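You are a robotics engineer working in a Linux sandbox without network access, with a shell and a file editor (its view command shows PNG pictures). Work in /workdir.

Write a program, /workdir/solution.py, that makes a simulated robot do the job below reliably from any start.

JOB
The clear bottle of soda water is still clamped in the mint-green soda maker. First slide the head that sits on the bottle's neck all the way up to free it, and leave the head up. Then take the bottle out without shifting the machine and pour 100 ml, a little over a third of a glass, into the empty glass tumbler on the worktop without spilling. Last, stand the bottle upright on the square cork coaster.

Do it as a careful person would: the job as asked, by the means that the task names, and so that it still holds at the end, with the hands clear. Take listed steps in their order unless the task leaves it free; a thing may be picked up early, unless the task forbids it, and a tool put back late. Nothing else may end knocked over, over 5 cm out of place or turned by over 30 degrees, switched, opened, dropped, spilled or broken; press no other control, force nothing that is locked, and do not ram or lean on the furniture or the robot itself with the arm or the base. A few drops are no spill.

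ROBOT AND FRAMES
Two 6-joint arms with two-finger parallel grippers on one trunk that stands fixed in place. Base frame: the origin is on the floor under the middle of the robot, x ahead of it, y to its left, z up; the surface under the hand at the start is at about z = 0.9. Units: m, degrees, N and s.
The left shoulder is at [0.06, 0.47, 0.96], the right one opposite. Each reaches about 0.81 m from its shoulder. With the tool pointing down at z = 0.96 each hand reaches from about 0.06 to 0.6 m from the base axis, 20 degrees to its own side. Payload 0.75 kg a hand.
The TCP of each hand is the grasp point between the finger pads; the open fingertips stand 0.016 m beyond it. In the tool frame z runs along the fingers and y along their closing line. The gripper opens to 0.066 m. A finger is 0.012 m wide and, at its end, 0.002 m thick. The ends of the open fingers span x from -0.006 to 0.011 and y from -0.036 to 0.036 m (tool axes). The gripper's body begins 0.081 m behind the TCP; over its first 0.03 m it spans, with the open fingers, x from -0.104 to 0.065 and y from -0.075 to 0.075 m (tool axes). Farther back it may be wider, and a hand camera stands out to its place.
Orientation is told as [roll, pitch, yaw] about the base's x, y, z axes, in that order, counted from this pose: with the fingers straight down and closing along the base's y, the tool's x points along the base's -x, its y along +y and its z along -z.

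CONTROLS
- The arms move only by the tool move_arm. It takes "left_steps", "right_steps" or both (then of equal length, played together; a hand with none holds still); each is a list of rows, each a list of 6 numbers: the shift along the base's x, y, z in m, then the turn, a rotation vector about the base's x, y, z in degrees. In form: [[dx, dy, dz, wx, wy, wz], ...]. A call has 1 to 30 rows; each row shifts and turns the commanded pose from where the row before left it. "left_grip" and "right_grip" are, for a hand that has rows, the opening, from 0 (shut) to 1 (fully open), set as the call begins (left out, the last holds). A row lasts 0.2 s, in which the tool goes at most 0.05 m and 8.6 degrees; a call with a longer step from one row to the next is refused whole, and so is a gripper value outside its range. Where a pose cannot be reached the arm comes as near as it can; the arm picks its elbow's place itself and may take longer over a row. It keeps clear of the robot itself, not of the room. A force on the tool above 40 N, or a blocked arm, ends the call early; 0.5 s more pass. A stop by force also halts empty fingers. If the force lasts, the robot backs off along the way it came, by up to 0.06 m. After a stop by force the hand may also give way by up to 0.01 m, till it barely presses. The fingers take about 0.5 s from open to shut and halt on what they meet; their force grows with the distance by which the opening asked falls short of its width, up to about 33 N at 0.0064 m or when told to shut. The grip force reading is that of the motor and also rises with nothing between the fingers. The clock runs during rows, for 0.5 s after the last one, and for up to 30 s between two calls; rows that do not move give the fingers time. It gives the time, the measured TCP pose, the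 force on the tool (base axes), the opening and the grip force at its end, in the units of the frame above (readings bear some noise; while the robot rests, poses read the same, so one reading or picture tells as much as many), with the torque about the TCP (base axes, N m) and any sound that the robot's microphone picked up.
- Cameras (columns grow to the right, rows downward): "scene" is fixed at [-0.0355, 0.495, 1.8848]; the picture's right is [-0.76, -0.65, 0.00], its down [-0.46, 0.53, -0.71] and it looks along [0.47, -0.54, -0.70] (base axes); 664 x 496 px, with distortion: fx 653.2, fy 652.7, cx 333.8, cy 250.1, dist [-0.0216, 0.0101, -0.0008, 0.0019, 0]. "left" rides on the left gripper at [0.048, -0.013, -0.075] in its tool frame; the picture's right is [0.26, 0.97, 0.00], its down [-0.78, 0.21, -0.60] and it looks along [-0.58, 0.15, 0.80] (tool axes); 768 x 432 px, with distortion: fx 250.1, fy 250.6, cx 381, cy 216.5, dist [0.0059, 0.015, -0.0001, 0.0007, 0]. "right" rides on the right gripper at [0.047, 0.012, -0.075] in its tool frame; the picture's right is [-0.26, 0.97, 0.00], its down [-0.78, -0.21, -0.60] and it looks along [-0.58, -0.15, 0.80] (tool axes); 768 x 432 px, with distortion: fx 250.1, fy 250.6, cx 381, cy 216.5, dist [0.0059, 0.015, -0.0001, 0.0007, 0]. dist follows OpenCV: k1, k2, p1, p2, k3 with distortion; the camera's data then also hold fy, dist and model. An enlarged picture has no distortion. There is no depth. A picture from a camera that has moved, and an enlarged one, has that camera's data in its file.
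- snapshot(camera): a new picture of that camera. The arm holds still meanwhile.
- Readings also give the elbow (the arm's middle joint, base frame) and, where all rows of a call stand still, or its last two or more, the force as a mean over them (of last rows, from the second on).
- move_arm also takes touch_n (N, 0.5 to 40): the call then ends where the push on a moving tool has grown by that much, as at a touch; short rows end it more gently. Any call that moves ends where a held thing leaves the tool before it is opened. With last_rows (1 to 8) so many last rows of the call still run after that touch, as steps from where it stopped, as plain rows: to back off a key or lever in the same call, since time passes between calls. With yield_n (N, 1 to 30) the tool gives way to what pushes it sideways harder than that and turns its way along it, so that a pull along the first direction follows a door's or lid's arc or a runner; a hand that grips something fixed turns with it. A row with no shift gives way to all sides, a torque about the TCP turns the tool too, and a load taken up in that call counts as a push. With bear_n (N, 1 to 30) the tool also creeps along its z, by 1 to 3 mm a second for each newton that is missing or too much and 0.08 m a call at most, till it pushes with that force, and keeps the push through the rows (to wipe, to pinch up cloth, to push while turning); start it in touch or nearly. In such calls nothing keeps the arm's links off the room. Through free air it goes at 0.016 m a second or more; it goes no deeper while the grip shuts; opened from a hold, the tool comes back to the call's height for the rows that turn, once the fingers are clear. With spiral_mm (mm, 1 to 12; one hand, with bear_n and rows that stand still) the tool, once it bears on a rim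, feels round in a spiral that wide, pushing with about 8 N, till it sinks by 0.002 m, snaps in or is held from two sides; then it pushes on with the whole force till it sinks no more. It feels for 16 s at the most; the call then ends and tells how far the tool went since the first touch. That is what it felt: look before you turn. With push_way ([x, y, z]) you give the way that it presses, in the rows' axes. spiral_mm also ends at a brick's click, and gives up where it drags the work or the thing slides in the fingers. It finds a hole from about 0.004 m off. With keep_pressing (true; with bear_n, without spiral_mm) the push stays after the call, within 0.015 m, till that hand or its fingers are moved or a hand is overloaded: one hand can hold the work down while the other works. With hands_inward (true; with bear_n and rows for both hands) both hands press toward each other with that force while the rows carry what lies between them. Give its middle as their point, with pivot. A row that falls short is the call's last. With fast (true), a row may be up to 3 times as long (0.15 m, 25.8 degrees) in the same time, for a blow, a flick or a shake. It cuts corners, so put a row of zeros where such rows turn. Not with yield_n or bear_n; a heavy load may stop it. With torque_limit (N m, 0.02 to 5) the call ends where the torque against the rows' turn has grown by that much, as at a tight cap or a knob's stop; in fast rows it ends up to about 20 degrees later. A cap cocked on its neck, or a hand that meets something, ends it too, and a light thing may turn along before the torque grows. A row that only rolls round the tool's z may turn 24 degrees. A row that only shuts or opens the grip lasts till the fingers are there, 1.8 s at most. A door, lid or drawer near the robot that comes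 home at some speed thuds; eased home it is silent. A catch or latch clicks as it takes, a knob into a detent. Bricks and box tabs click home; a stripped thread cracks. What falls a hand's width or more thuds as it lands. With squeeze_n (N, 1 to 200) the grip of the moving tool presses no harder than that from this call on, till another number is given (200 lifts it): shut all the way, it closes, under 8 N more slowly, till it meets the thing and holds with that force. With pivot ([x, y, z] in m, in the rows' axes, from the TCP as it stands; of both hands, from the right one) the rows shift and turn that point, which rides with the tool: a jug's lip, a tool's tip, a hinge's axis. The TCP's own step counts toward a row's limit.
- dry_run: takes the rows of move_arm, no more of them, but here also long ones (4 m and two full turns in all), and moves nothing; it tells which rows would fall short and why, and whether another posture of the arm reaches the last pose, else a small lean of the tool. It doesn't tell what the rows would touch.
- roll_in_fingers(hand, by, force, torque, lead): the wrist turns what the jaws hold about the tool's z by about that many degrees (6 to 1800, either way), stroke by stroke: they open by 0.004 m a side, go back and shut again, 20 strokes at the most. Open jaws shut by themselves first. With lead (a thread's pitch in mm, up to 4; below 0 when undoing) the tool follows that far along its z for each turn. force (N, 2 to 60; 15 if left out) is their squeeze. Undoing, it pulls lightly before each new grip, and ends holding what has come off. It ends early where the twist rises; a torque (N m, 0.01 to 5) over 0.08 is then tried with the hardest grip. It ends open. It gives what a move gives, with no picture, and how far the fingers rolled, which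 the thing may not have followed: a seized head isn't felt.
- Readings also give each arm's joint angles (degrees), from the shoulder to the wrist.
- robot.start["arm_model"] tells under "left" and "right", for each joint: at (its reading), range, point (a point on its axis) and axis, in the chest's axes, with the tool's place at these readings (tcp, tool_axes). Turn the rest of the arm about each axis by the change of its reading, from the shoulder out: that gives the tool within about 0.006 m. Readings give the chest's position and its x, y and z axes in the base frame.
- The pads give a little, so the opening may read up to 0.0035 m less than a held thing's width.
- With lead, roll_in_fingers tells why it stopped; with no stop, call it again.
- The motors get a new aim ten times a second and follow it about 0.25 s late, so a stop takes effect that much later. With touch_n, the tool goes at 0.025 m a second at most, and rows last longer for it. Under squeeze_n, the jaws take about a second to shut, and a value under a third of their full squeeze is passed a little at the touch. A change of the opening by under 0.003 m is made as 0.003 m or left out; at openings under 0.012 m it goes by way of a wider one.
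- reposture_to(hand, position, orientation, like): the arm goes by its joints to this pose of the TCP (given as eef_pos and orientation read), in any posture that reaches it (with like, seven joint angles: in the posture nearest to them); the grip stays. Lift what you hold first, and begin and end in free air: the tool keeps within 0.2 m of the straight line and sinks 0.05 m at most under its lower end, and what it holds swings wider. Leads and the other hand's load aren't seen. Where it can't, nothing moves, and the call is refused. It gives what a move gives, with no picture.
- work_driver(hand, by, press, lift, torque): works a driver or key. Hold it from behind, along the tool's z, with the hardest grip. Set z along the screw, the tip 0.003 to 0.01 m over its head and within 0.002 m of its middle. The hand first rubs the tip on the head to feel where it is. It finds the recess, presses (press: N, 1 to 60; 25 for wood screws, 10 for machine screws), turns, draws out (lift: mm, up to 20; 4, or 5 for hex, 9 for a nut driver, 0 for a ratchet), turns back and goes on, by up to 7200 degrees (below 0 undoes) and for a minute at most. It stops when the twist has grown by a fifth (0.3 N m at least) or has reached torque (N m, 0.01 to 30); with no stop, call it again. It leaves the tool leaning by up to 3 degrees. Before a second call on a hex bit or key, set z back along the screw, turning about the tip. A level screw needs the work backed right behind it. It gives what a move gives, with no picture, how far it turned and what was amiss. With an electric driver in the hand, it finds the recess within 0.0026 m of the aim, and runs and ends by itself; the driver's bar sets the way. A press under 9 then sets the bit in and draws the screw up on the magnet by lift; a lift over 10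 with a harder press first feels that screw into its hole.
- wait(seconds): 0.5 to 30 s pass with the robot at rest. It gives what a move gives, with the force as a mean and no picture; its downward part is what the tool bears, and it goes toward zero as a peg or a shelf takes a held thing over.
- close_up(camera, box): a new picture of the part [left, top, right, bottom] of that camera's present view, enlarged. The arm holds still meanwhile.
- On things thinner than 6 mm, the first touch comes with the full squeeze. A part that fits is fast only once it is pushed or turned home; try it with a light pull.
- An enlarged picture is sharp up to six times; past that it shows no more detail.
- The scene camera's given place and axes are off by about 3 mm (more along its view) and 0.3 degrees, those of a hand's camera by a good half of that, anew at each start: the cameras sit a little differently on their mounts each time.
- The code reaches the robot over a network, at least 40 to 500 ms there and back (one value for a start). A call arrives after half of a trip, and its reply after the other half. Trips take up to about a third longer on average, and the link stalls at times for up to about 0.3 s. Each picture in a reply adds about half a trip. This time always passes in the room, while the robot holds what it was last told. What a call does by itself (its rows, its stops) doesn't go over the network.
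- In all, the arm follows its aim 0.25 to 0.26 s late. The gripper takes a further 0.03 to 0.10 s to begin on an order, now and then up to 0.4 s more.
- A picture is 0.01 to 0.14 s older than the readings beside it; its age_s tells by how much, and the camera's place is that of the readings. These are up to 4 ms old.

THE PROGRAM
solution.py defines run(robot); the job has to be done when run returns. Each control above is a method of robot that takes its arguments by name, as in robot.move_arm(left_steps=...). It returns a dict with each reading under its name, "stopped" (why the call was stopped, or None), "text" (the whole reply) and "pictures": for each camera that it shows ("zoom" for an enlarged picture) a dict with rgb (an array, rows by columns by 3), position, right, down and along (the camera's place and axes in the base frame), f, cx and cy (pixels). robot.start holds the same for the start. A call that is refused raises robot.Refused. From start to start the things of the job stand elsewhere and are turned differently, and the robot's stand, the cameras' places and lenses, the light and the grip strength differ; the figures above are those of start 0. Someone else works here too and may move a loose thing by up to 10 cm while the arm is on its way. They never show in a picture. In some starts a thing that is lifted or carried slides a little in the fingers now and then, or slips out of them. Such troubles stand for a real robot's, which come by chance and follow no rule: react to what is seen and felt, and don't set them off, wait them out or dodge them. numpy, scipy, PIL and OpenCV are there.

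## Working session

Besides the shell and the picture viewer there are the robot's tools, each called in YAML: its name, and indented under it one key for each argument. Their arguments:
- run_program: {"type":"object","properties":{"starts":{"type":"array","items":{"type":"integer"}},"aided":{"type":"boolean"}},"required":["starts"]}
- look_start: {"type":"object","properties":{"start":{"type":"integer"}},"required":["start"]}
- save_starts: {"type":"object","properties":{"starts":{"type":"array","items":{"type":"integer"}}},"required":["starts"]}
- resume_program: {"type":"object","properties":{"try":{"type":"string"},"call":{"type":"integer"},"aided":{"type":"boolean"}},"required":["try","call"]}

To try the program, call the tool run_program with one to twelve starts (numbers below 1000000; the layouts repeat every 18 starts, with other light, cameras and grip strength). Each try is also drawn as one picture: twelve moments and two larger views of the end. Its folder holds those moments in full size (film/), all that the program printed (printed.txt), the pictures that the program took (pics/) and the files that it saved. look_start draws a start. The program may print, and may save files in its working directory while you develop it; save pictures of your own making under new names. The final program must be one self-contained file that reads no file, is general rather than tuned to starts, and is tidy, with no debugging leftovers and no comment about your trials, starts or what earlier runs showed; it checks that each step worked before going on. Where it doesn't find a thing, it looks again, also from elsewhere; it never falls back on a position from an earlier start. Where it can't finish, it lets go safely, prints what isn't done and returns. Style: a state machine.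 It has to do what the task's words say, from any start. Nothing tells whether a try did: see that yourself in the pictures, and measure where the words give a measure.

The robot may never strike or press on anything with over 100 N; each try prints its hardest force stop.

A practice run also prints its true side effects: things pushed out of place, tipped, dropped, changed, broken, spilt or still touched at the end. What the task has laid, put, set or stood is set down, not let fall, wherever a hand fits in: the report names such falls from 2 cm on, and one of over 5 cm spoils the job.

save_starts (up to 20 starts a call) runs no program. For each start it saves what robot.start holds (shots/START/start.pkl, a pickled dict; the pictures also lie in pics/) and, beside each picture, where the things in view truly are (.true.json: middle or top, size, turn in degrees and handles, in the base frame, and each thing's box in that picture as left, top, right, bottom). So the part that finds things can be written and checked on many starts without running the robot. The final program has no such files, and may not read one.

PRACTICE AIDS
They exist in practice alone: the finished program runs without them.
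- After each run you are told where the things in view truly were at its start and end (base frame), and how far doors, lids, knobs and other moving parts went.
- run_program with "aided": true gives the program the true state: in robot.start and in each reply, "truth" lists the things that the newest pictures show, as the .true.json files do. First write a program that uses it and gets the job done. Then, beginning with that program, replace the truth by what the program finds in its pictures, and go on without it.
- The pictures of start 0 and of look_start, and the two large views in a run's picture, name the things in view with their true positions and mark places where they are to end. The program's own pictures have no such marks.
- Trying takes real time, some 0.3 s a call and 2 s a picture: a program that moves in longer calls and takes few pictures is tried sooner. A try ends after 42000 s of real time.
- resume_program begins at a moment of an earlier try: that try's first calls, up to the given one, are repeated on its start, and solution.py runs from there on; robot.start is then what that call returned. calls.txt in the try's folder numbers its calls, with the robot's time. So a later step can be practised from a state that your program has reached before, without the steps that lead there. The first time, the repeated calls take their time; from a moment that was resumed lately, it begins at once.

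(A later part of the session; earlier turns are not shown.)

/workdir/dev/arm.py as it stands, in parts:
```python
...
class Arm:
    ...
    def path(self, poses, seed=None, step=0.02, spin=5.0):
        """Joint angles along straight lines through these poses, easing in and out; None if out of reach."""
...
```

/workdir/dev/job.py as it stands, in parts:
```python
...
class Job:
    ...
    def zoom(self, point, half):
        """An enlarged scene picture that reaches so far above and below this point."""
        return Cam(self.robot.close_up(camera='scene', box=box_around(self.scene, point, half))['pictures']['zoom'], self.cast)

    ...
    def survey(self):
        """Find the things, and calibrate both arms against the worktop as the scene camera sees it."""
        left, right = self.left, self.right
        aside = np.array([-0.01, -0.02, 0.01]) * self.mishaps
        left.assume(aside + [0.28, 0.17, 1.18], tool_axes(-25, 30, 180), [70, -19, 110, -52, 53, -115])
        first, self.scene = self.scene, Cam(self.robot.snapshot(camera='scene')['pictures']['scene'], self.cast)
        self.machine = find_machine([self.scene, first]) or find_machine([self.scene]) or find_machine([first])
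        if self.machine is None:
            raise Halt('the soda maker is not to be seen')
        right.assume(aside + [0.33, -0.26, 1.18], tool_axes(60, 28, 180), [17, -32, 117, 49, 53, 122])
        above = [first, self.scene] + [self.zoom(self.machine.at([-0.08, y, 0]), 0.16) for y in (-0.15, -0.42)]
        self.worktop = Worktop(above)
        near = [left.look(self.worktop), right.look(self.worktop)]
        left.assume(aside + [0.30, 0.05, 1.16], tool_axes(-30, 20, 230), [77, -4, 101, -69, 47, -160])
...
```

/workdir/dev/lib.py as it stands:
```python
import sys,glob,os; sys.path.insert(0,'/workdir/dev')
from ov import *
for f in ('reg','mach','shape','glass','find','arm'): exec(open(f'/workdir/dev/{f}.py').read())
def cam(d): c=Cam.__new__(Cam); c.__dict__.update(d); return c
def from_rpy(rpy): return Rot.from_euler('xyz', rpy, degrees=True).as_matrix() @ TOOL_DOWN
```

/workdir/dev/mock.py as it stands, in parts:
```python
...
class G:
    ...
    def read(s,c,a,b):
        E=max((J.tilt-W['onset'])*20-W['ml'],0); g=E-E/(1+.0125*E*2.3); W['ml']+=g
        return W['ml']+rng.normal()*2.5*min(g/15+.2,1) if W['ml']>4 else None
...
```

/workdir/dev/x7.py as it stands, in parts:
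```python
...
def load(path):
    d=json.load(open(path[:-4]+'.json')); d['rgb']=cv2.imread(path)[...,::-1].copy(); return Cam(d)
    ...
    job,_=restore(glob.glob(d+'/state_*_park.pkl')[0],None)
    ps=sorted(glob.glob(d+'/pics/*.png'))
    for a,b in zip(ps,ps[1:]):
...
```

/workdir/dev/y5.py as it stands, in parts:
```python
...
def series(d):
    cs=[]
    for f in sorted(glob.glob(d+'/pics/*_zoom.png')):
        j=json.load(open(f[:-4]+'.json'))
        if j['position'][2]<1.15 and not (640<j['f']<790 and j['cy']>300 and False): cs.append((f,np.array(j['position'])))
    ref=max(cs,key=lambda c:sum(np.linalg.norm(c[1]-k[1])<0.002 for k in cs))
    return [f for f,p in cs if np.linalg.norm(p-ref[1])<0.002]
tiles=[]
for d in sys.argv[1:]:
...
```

View /workdir/y5.png

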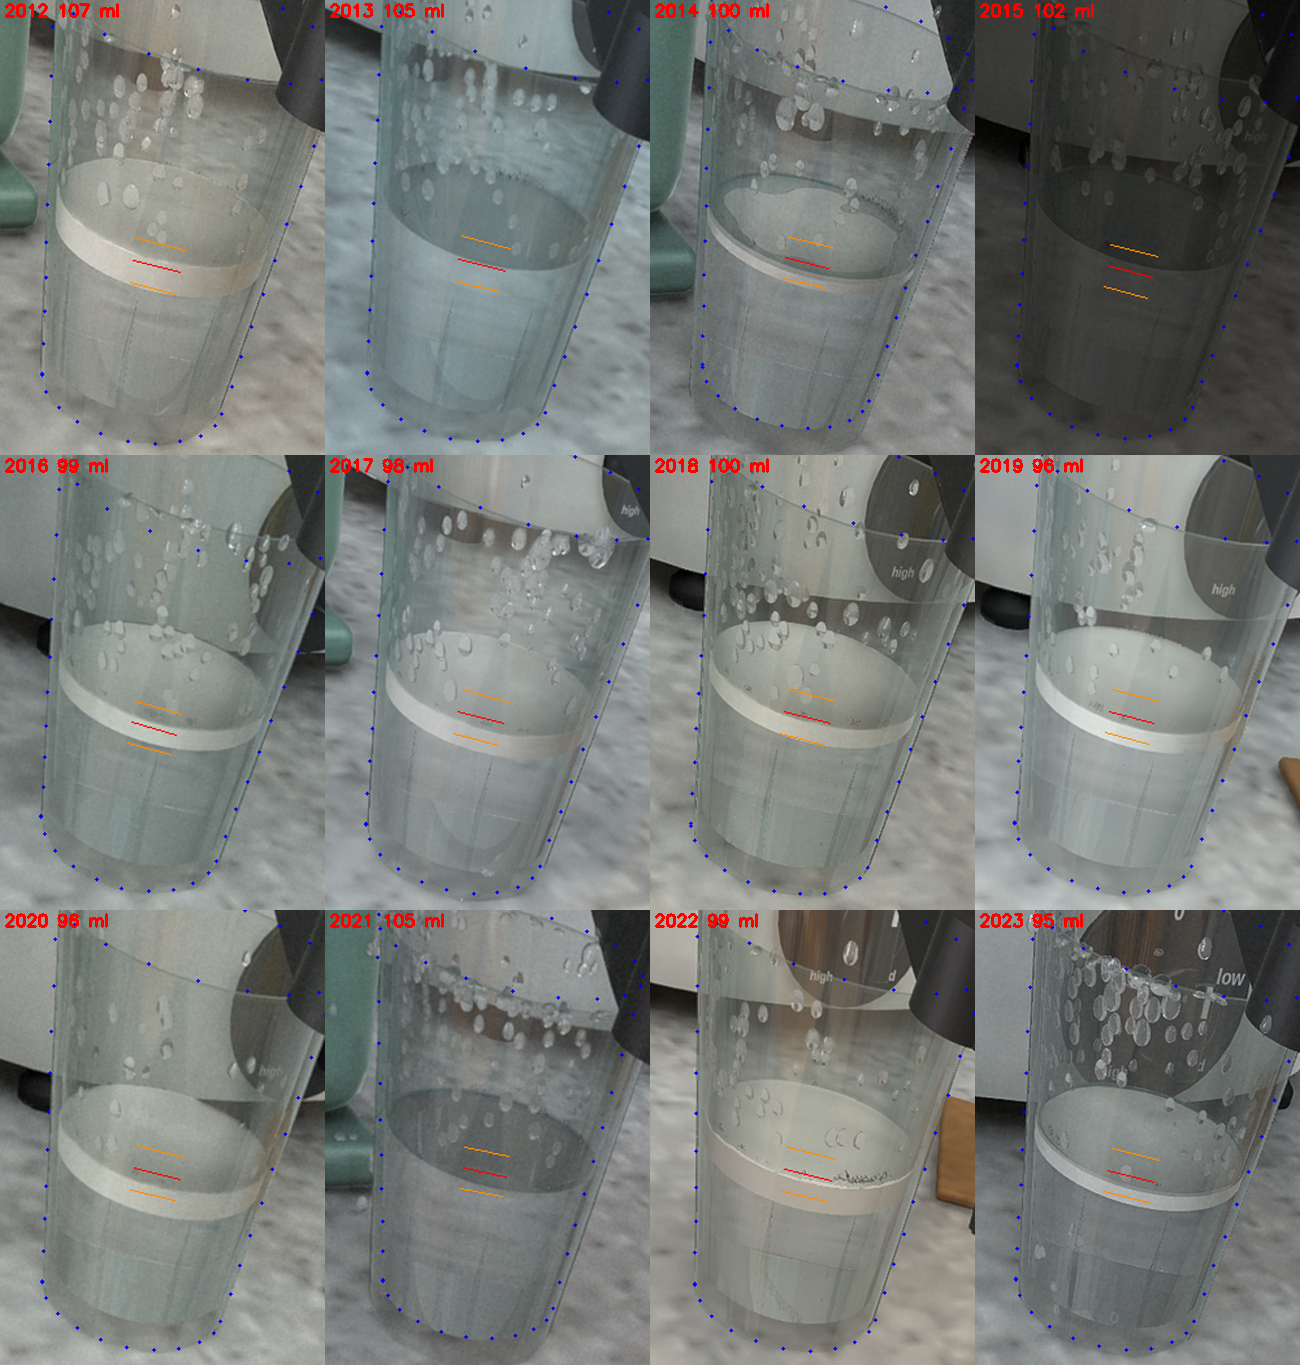

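```bash
cd /workdir; cat > dev/y6.py <<'E'
src=open('/workdir/dev/y5.py').read().split('tiles=[]')[0]; exec(src)
rows=[]
for d in sys.argv[1:]:
    fs=series(d)[-8:]; T=[l.split() for l in open(d+'/calls.txt')]; ts=[t[1] for t in T if t[-1] in('close_up','snapshot')]
    allp=sorted(glob.glob(d+'/pics/*.png')); allp=[p for p in allp if not os.path.basename(p).startswith('000')]
    row=[]
    for f in fs:
        c=load(f); h,w=c.rgb.shape[:2]; im=np.ascontiguousarray(c.rgb[h//2-130:h//2+200,w//2-110:w//2+70])
        cv2.putText(im,d[-4:]+' '+(ts[allp.index(f)] if len(ts)==len(allp) else f[-12:-9]),(4,16),0,0.5,(255,0,0),1); row.append(im)
    rows.append(np.hstack(row))
cv2.imwrite('/workdir/y6.png',np.vstack(rows)[...,::-1])
E
python3 dev/y6.py runs/040_start2012 runs/040_start2022 runs/040_start2014 runs/040_start2013 && echo ok
```

```text
ok
```

View /workdir/y6.png

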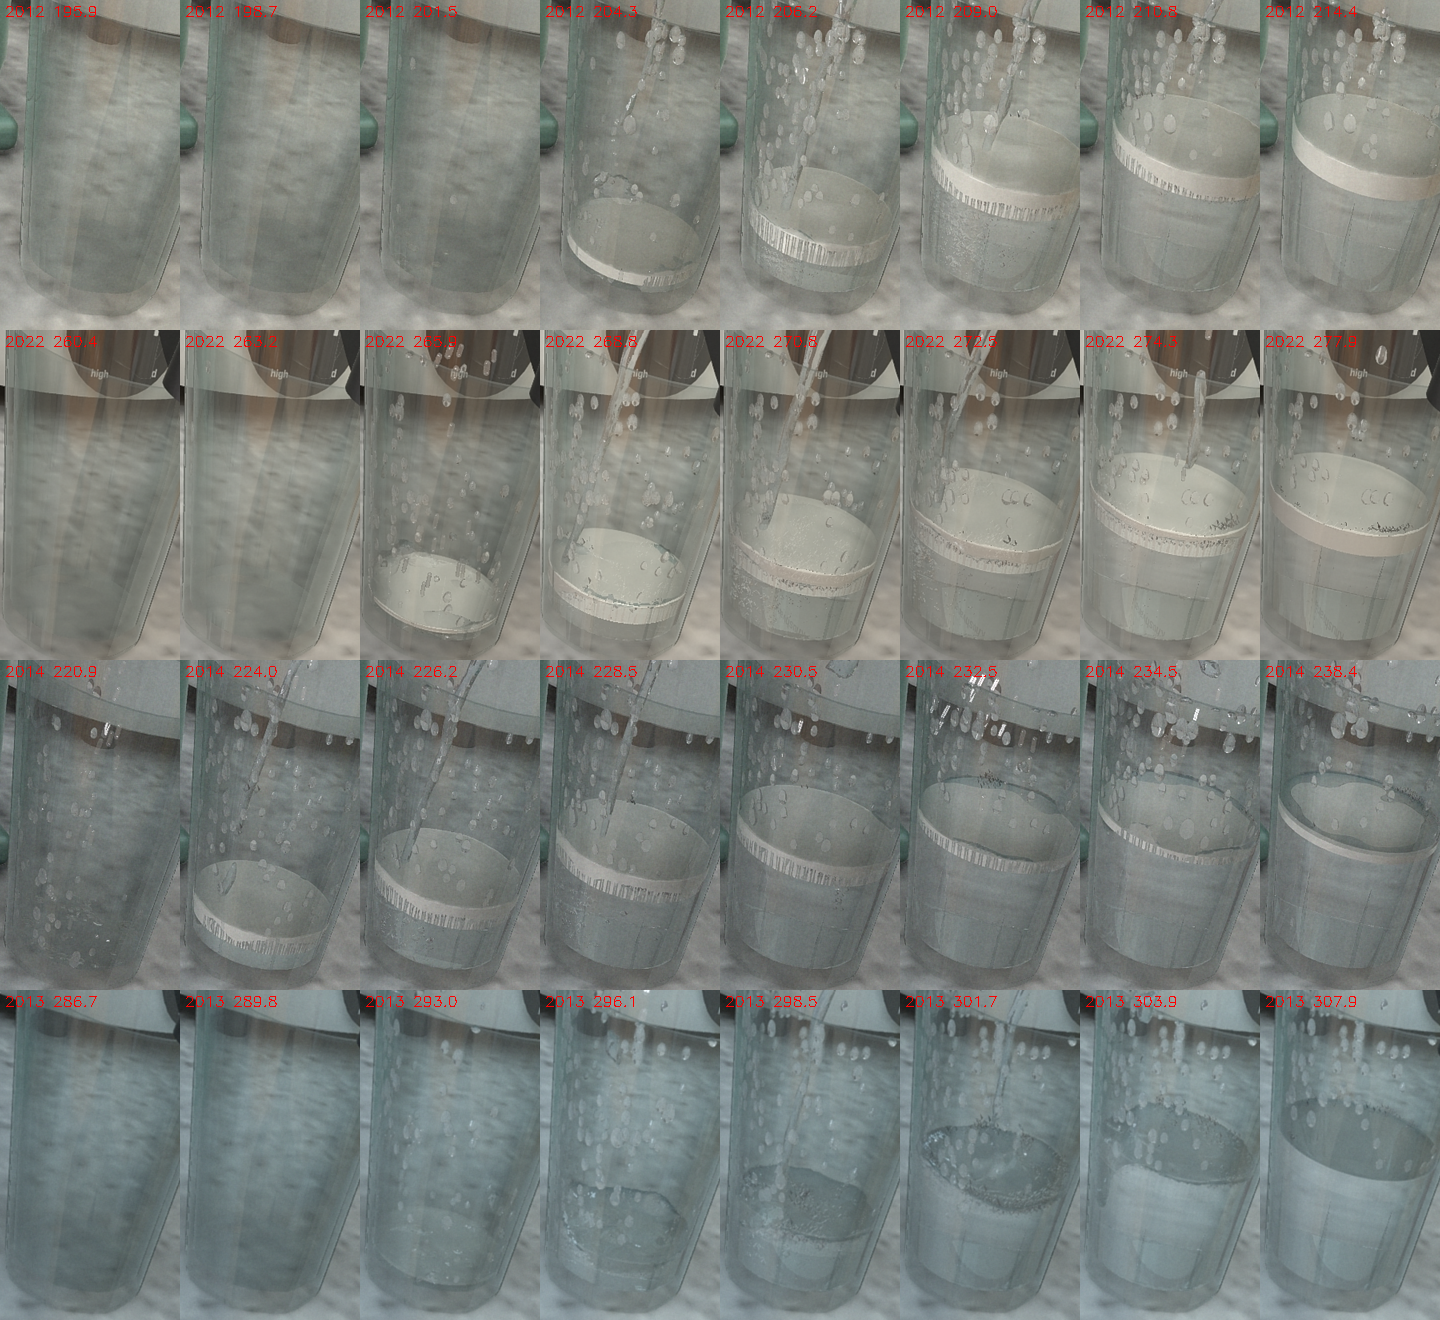

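```bash
cd /workdir && ls dev && ls runs | tail -30
```

```text
arm.py
arm_031.py
base.py
build.sh
c1.py
c2.py
dbg.py
e1.py
e10.py
e11.py
e2.py
e3.py
e4.py
e5.py
e6.py
e7.py
e7b.py
e8.py
e9.py
f1.py
f2.py
final.py
find.py
fr.py
fr2.py
fr3.py
g1.py
glass.py
head.py
job.py
job_026.py
job_027.py
job_028.py
job_030.py
job_031.py
job_old.py
k1.py
k2.py
k3.py
last_full.py
lg.sh
lib.py
m1.py
mach.py
main.py
mock.py
mont.py
mouths.pkl
ov.py
reg.py
shape.py
sol_027.py
sol_028.py
sol_031.py
sol_040.py
t1.py
t10.py
t11.py
t12.py
t13.py
t14.py
t15.py
t2.py
t3.py
t4.py
t5.py
t6.py
t7.py
t8.py
t9.py
v1.py
v2.py
v3.py
v4.py
v5.py
w1.py
w2.py
w3.py
w4.py
w5.py
w6.py
w7.py
w8.py
w9.py
x1.py
x2.py
x3.py
x4.py
x5.py
x6.py
x7.py
y1.py
y2.py
y3.py
y4.py
y5.py
y6.py
031_start2011
033_start17
033_start2000
033_start2001
033_start5
034_start2000
035_start2000
036_start2000
037_start2000
038_start2000
039_start17
039_start2000
039_start2001
039_start2003
039_start2004
039_start2008
039_start5
039_start7
040_start2012
040_start2013
040_start2014
040_start2015
040_start2016
040_start2017
040_start2018
040_start2019
040_start2020
040_start2021
040_start2022
040_start2023
```

```bash
cd /workdir && cat dev/glass.py && cat dev/y5.py && cat dev/y6.py && cat dev/e6.py
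```

```text
def gradients(cam, sigma):
    """The slopes of the picture's log brightness, to the right and downward."""
    level = np.log(cv2.GaussianBlur(cam.rgb.astype(np.float32).mean(2), (0, 0), sigma) + 25)
    return cv2.Sobel(level, cv2.CV_32F, 1, 0, scale=sigma / 8), cv2.Sobel(level, cv2.CV_32F, 0, 1, scale=sigma / 8)


def edge_strength(slopes, uv, typical=0.006):
    """How much the picture changes across these curves (..., points, 2) rather than along them, from -1 to 1."""
    along = np.gradient(uv, axis=-2)
    along /= np.linalg.norm(along, axis=-1, keepdims=True) + 1e-9
    gx, gy = pick(slopes[0], uv), pick(slopes[1], uv)
    across, lengthwise = gx * along[..., 1] - gy * along[..., 0], gx * along[..., 0] + gy * along[..., 1]
    excess = (across ** 2 - 2 * lengthwise ** 2).clip(-across ** 2 - lengthwise ** 2)
    return np.nan_to_num(excess / (gx ** 2 + gy ** 2 + typical ** 2))


def climb(score, start, spans, rounds=4, count=7):
    """The best point of a batch score, sought on ever finer grids; and its score."""
    best, spans = np.array(start, float), np.array(spans, float)
    for _ in range(rounds):
        points = best + np.array(list(itertools.product(*[np.linspace(-s, s, count) if s else [0] for s in spans])))
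        values = score(points)
        best, spans = points[values.argmax()], spans * 2.5 / (count - 1)
        count = 5
    return best, values.max()


def best_of(score, points):
    return points[np.concatenate([score(part) for part in np.array_split(points, len(points) // 2000 + 1)]).argmax()]


def find_mouth(cam, pose, expected, highest):
    """The middle of the bottle's mouth between the fingers, in the tool frame, and how well its rim shows."""
    p, R = pose
    slopes = gradients(cam, 1.3)
    rims = np.array([ring(radius, 72)[:, [2, 0, 1]] for radius in (0.0173, 0.0153)])

    def score(middles):
        shown = edge_strength(slopes, cam.project(p + (middles[:, None, None] + rims) @ R.T)).mean((1, 2))
        return shown - 1000 * (middles[:, 2] - expected[2]) ** 2
    grid = lattice((-0.008, -0.004, -0.01), (highest, 0.004, 0.014), 0.0008)
    coarse = np.concatenate([score(part) for part in np.array_split(grid, 8)])
    return max((climb(score, grid[i], [0.0006] * 3, 2, 5) for i in np.argsort(-coarse)[:25]), key=lambda fit: fit[1])


def arc(cam, middle, radius, start, stop, count):
    """Part of a level circle, by the angle from the side that faces the camera; as offsets from its middle."""
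    near = unit((cam.pos - middle) * [1, 1, 0])
    angles = np.radians(np.linspace(start, stop, count))[:, None]
    return radius * (np.cos(angles) * near + np.sin(angles) * np.cross(UP, near))


def flanks(cam, foot, profile, count):
    """The two side lines of an upright vessel as this camera sees them; as offsets from its foot."""
    heights = np.linspace(profile[0, 0], profile[-1, 0], count)
    radii = np.interp(heights, *profile.T)
    slopes = np.gradient(radii, heights)
    away = cam.pos - foot
    near = unit(away * [1, 1, 0])
    cosine = np.clip((radii + slopes * (away[2] - heights)) / (away @ near), -1, 1)
    ahead, aside = np.outer(cosine, near), np.outer(np.sqrt(1 - cosine ** 2), np.cross(UP, near))
    return np.array([heights[:, None] * UP + radii[:, None] * (ahead + side * aside) for side in (1, -1)])


def vessel_lines(cam, foot, profile):
    """The flanks, the near foot line and the rim of a vessel as this camera sees them; as offsets from its foot."""
    height, radius = profile[-1]
    return np.array([*flanks(cam, foot, profile, 50), arc(cam, foot, profile[0, 1], -80, 80, 50),
                     height * UP + arc(cam, foot, radius, -90, 90, 50), height * UP + arc(cam, foot, radius, 90, 270, 50)])


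def fit_vessel(cams, profile, foot):
    """The place near this foot where the vessel's fine edges show best, and how well they do in the best picture."""
    sigmas = [max(0.0006 * cam.K[0, 0] / np.linalg.norm(foot - cam.pos), 0.8) for cam in cams]
    views = [(cam, vessel_lines(cam, foot, profile), gradients(cam, sigma)) for cam, sigma in zip(cams, sigmas)]

    def votes(feet):
        return np.array([edge_strength(slopes, cam.project(feet[:, None, None] + lines)).mean((1, 2))
                         for cam, lines, slopes in views])
    foot, _ = climb(lambda feet: (np.maximum(votes(feet), 0) ** 2).sum(0), foot, (0.016, 0.016, 0), 2, 33)
    return foot, votes(foot[None]).max()


def volume(level):
    """The millilitres that the tumbler holds up to this level."""
    floor, narrow = TUMBLER_INSIDE[0]
    wide = np.interp(level, *TUMBLER_INSIDE.T)
    return 1e6 * np.pi * (level - floor) * (narrow ** 2 + narrow * wide + wide ** 2) / 3


class Gauge:
    """Reads the water's level in close pictures of the tumbler, all taken from one place."""
    LEVELS = np.arange(0.009, 0.09, 0.00025)
    DRIFT = 24      # pixels by which the picture may creep

    def __init__(self, cam, foot):
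        curves = vessel_lines(cam, foot, TUMBLER)
        axes = np.array([unit(np.cross(UP, foot - cam.pos)), UP, unit(foot + 0.05 * UP - cam.pos)])
        shift = np.zeros(3)
        for sigma, spans, count in ((2.5, (0.008, 0.005, 0.008), 17), (1.5, (0.001, 0.001, 0.004), 9)):
            slopes = gradients(cam, sigma)

            def score(shifts):
                return edge_strength(slopes, cam.project(foot + (shifts @ axes)[:, None, None] + curves)).mean((1, 2))
            shift, self.quality = climb(score, shift, spans, 2, count)
        self.foot = foot + shift @ axes
        self.outline = cam.project(self.foot + curves)
        halves = np.array([arc(cam, self.foot, 1, -75, 75, 60), arc(cam, self.foot, 1, 105, 255, 60)])
        levels = self.LEVELS[:, None, None, None]
        self.surfaces = cam.project(self.foot + levels * UP + np.interp(levels, *TUMBLER_INSIDE.T) * halves)
        self.before = np.maximum(self.edges(cam), 0)
        self.first = self.texture(cam)[self.DRIFT:-self.DRIFT, self.DRIFT:-self.DRIFT]
        self.last, self.calm = self.pattern(cam), np.inf

    @staticmethod
    def texture(cam):
        return np.tanh(np.dstack(gradients(cam, 1.5)) / 0.01)

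    def steadied(self, cam):
        """The picture shifted back by as much as it has crept since the first one."""
        match = cv2.matchTemplate(self.texture(cam), self.first, cv2.TM_CCORR)
        row, column = np.unravel_index(match.argmax(), match.shape)
        fine = np.pad(match, 1, 'edge')
        x = self.DRIFT - column - peak_offset(*fine[row + 1, column:column + 3])
        y = self.DRIFT - row - peak_offset(*fine[row:row + 3, column + 1])
        note('drift', round(x, 1), round(y, 1))
        cam = copy.copy(cam)
        shift = np.array([[1, 0, x], [0, 1, y]], float)
        cam.rgb = cv2.warpAffine(cam.rgb, shift, cam.rgb.shape[1::-1], borderMode=cv2.BORDER_REPLICATE)
        return cam

    def edges(self, cam):
        """How well the near and the far edge of a surface show at each level."""
        return np.mean([edge_strength(gradients(cam, sigma), self.surfaces, 0.008).mean(2) for sigma in (1.5, 2.5)], axis=0)

    def pattern(self, cam):
        return np.nan_to_num([pick(slope, self.surfaces[self.LEVELS < 0.06]) for slope in gradients(cam, 1.5)])

    def stirred(self, cam):
        """Whether the tumbler's inside has changed since the last picture, more than it does while all is calm."""
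        now = self.pattern(cam)
        change, self.last = np.abs(now - self.last).mean(), now
        self.calm = min(self.calm, change)
        note('change', round(change / self.calm, 1))
        return change > 1.8 * self.calm

    def read(self, cam, least, most):
        """The millilitres within these bounds whose surface shows its near and far edge, or None."""
        note('outline', round(edge_strength(gradients(cam, 1.5), self.outline).mean() / self.quality, 2))
        if edge_strength(gradients(cam, 1.5), self.outline).mean() < 0.2 * self.quality:
            raise Halt('the tumbler is no longer in its place')
        new = self.edges(cam) - 0.7 * self.before
        total = (new + maximum_filter1d(new, 9, axis=0)).sum(1) / 2 + 0.3 * new[:, 0]
        amounts = volume(self.LEVELS)
        note('free peak', round(amounts[total.argmax()], 1), round(total.max(), 2))
        total[(amounts < least) | (amounts > most)] = 0
        return amounts[total.argmax()] if total.max() > 0.3 else None
exec(open('/workdir/dev/lib.py').read())
import json
def note(*a): pass
def series(d):
    cs=[]
    for f in sorted(glob.glob(d+'/pics/*_zoom.png')):
        j=json.load(open(f[:-4]+'.json'))
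        if j['position'][2]<1.15 and not (640<j['f']<790 and j['cy']>300 and False): cs.append((f,np.array(j['position'])))
    ref=max(cs,key=lambda c:sum(np.linalg.norm(c[1]-k[1])<0.002 for k in cs))
    return [f for f,p in cs if np.linalg.norm(p-ref[1])<0.002]
tiles=[]
for d in sys.argv[1:]:
    fs=series(d); c=load(fs[-1]); h,w=c.rgb.shape[:2]
    ray=c.rays(np.array([w/2,h/2.])); mid=c.pos+ray*np.hypot(0.26,0.11); foot0=mid-0.06*UP
    side=unit(np.cross(UP,ray)); B=np.array([side,np.cross(ray,side),ray])
    def parts(x):
        k=copy.copy(c); Rm=Rot.from_rotvec(np.radians(x[3]*side+x[4]*ray)).as_matrix()
        k.pos=mid+Rm@(c.pos-mid); k.R=c.R@Rm.T
        return k,foot0+x[:3]@B*1e-3
    best=None
    for sg in (3,1.5):
        sl=gradients(c,sg)
        def sc(x):
            k,f=parts(x); return -edge_strength(sl,k.project(f+vessel_lines(k,f,TUMBLER))).mean()
        if best is None:
            G=sorted((np.array(g,float) for g in itertools.product((-6,-3,0,3,6),(-6,-3,0,3,6),(-20,-10,0,10,20),(-4,0,4),(-4,0,4))),key=sc)[:6]
        else: G=[best]
        best=min((minimize(sc,g,method='Nelder-Mead',options=dict(initial_simplex=np.vstack([g,g+np.diag([1,1,4,1.5,1.5])]),maxfev=400)) for g in G),key=lambda r:r.fun).x
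    k,f=parts(best); im=np.ascontiguousarray(c.rgb.copy())
    for p in k.project(f+vessel_lines(k,f,TUMBLER)).reshape(-1,2)[::5]: cv2.circle(im,tuple(int(round(v)) for v in p),1,(0,0,255),-1)
    L=np.arange(.009,.09,.0001); V=volume(L)
    for ml,col in ((85,(255,140,0)),(100,(255,0,0)),(115,(255,140,0))):
        l=np.interp(ml,V,L); uv=k.project(f+l*UP+arc(k,f,np.interp(l,*TUMBLER_INSIDE.T),-12,12,2))
        cv2.line(im,*[tuple(int(round(v)) for v in p) for p in uv],col,1)
    x0,y0=k.project(f+0.05*UP).astype(int); im=np.pad(im,((200,200),(200,200),(0,0)))[y0+200-175:y0+200+175,x0+200-125:x0+200+125]
    im=np.ascontiguousarray(cv2.resize(im,None,fx=1.3,fy=1.3,interpolation=cv2.INTER_CUBIC))
    said=open(d+'/printed.txt').read().split('with ')[-1][:6]
    cv2.putText(im,d[-4:]+' '+said,(4,16),0,0.55,(255,0,0),2); tiles.append(im); print(d[-4:],fs[-1][-12:],best.round(1),round(-sc(best),2))
cv2.imwrite('/workdir/y5.png',np.vstack([np.hstack(tiles[i:i+4]) for i in range(0,len(tiles),4)])[...,::-1])
src=open('/workdir/dev/y5.py').read().split('tiles=[]')[0]; exec(src)
rows=[]
for d in sys.argv[1:]:
    fs=series(d)[-8:]; T=[l.split() for l in open(d+'/calls.txt')]; ts=[t[1] for t in T if t[-1] in('close_up','snapshot')]
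    allp=sorted(glob.glob(d+'/pics/*.png')); allp=[p for p in allp if not os.path.basename(p).startswith('000')]
    row=[]
    for f in fs:
        c=load(f); h,w=c.rgb.shape[:2]; im=np.ascontiguousarray(c.rgb[h//2-130:h//2+200,w//2-110:w//2+70])
        cv2.putText(im,d[-4:]+' '+(ts[allp.index(f)] if len(ts)==len(allp) else f[-12:-9]),(4,16),0,0.5,(255,0,0),1); row.append(im)
    rows.append(np.hstack(row))
cv2.imwrite('/workdir/y6.png',np.vstack(rows)[...,::-1])
RESUME=None
STOP=None
def run(robot):
    job,state=restore(RESUME,robot) if RESUME else (Job(Counted(robot)),'survey')
    steps=0
    while state is not None and state!=STOP:
        keep(job,state); steps+=1
        try:
            state = getattr(job, state if steps <= MOST_STEPS else 'give_up')()
        except (Halt, robot.Refused) as mishap:
            print(f'{state}: {mishap}'); note('!!',state,mishap); log(job.left,'L'); log(job.right,'R')
            state = job.after_mishap()
    keep(job,'end'); job.report()
```

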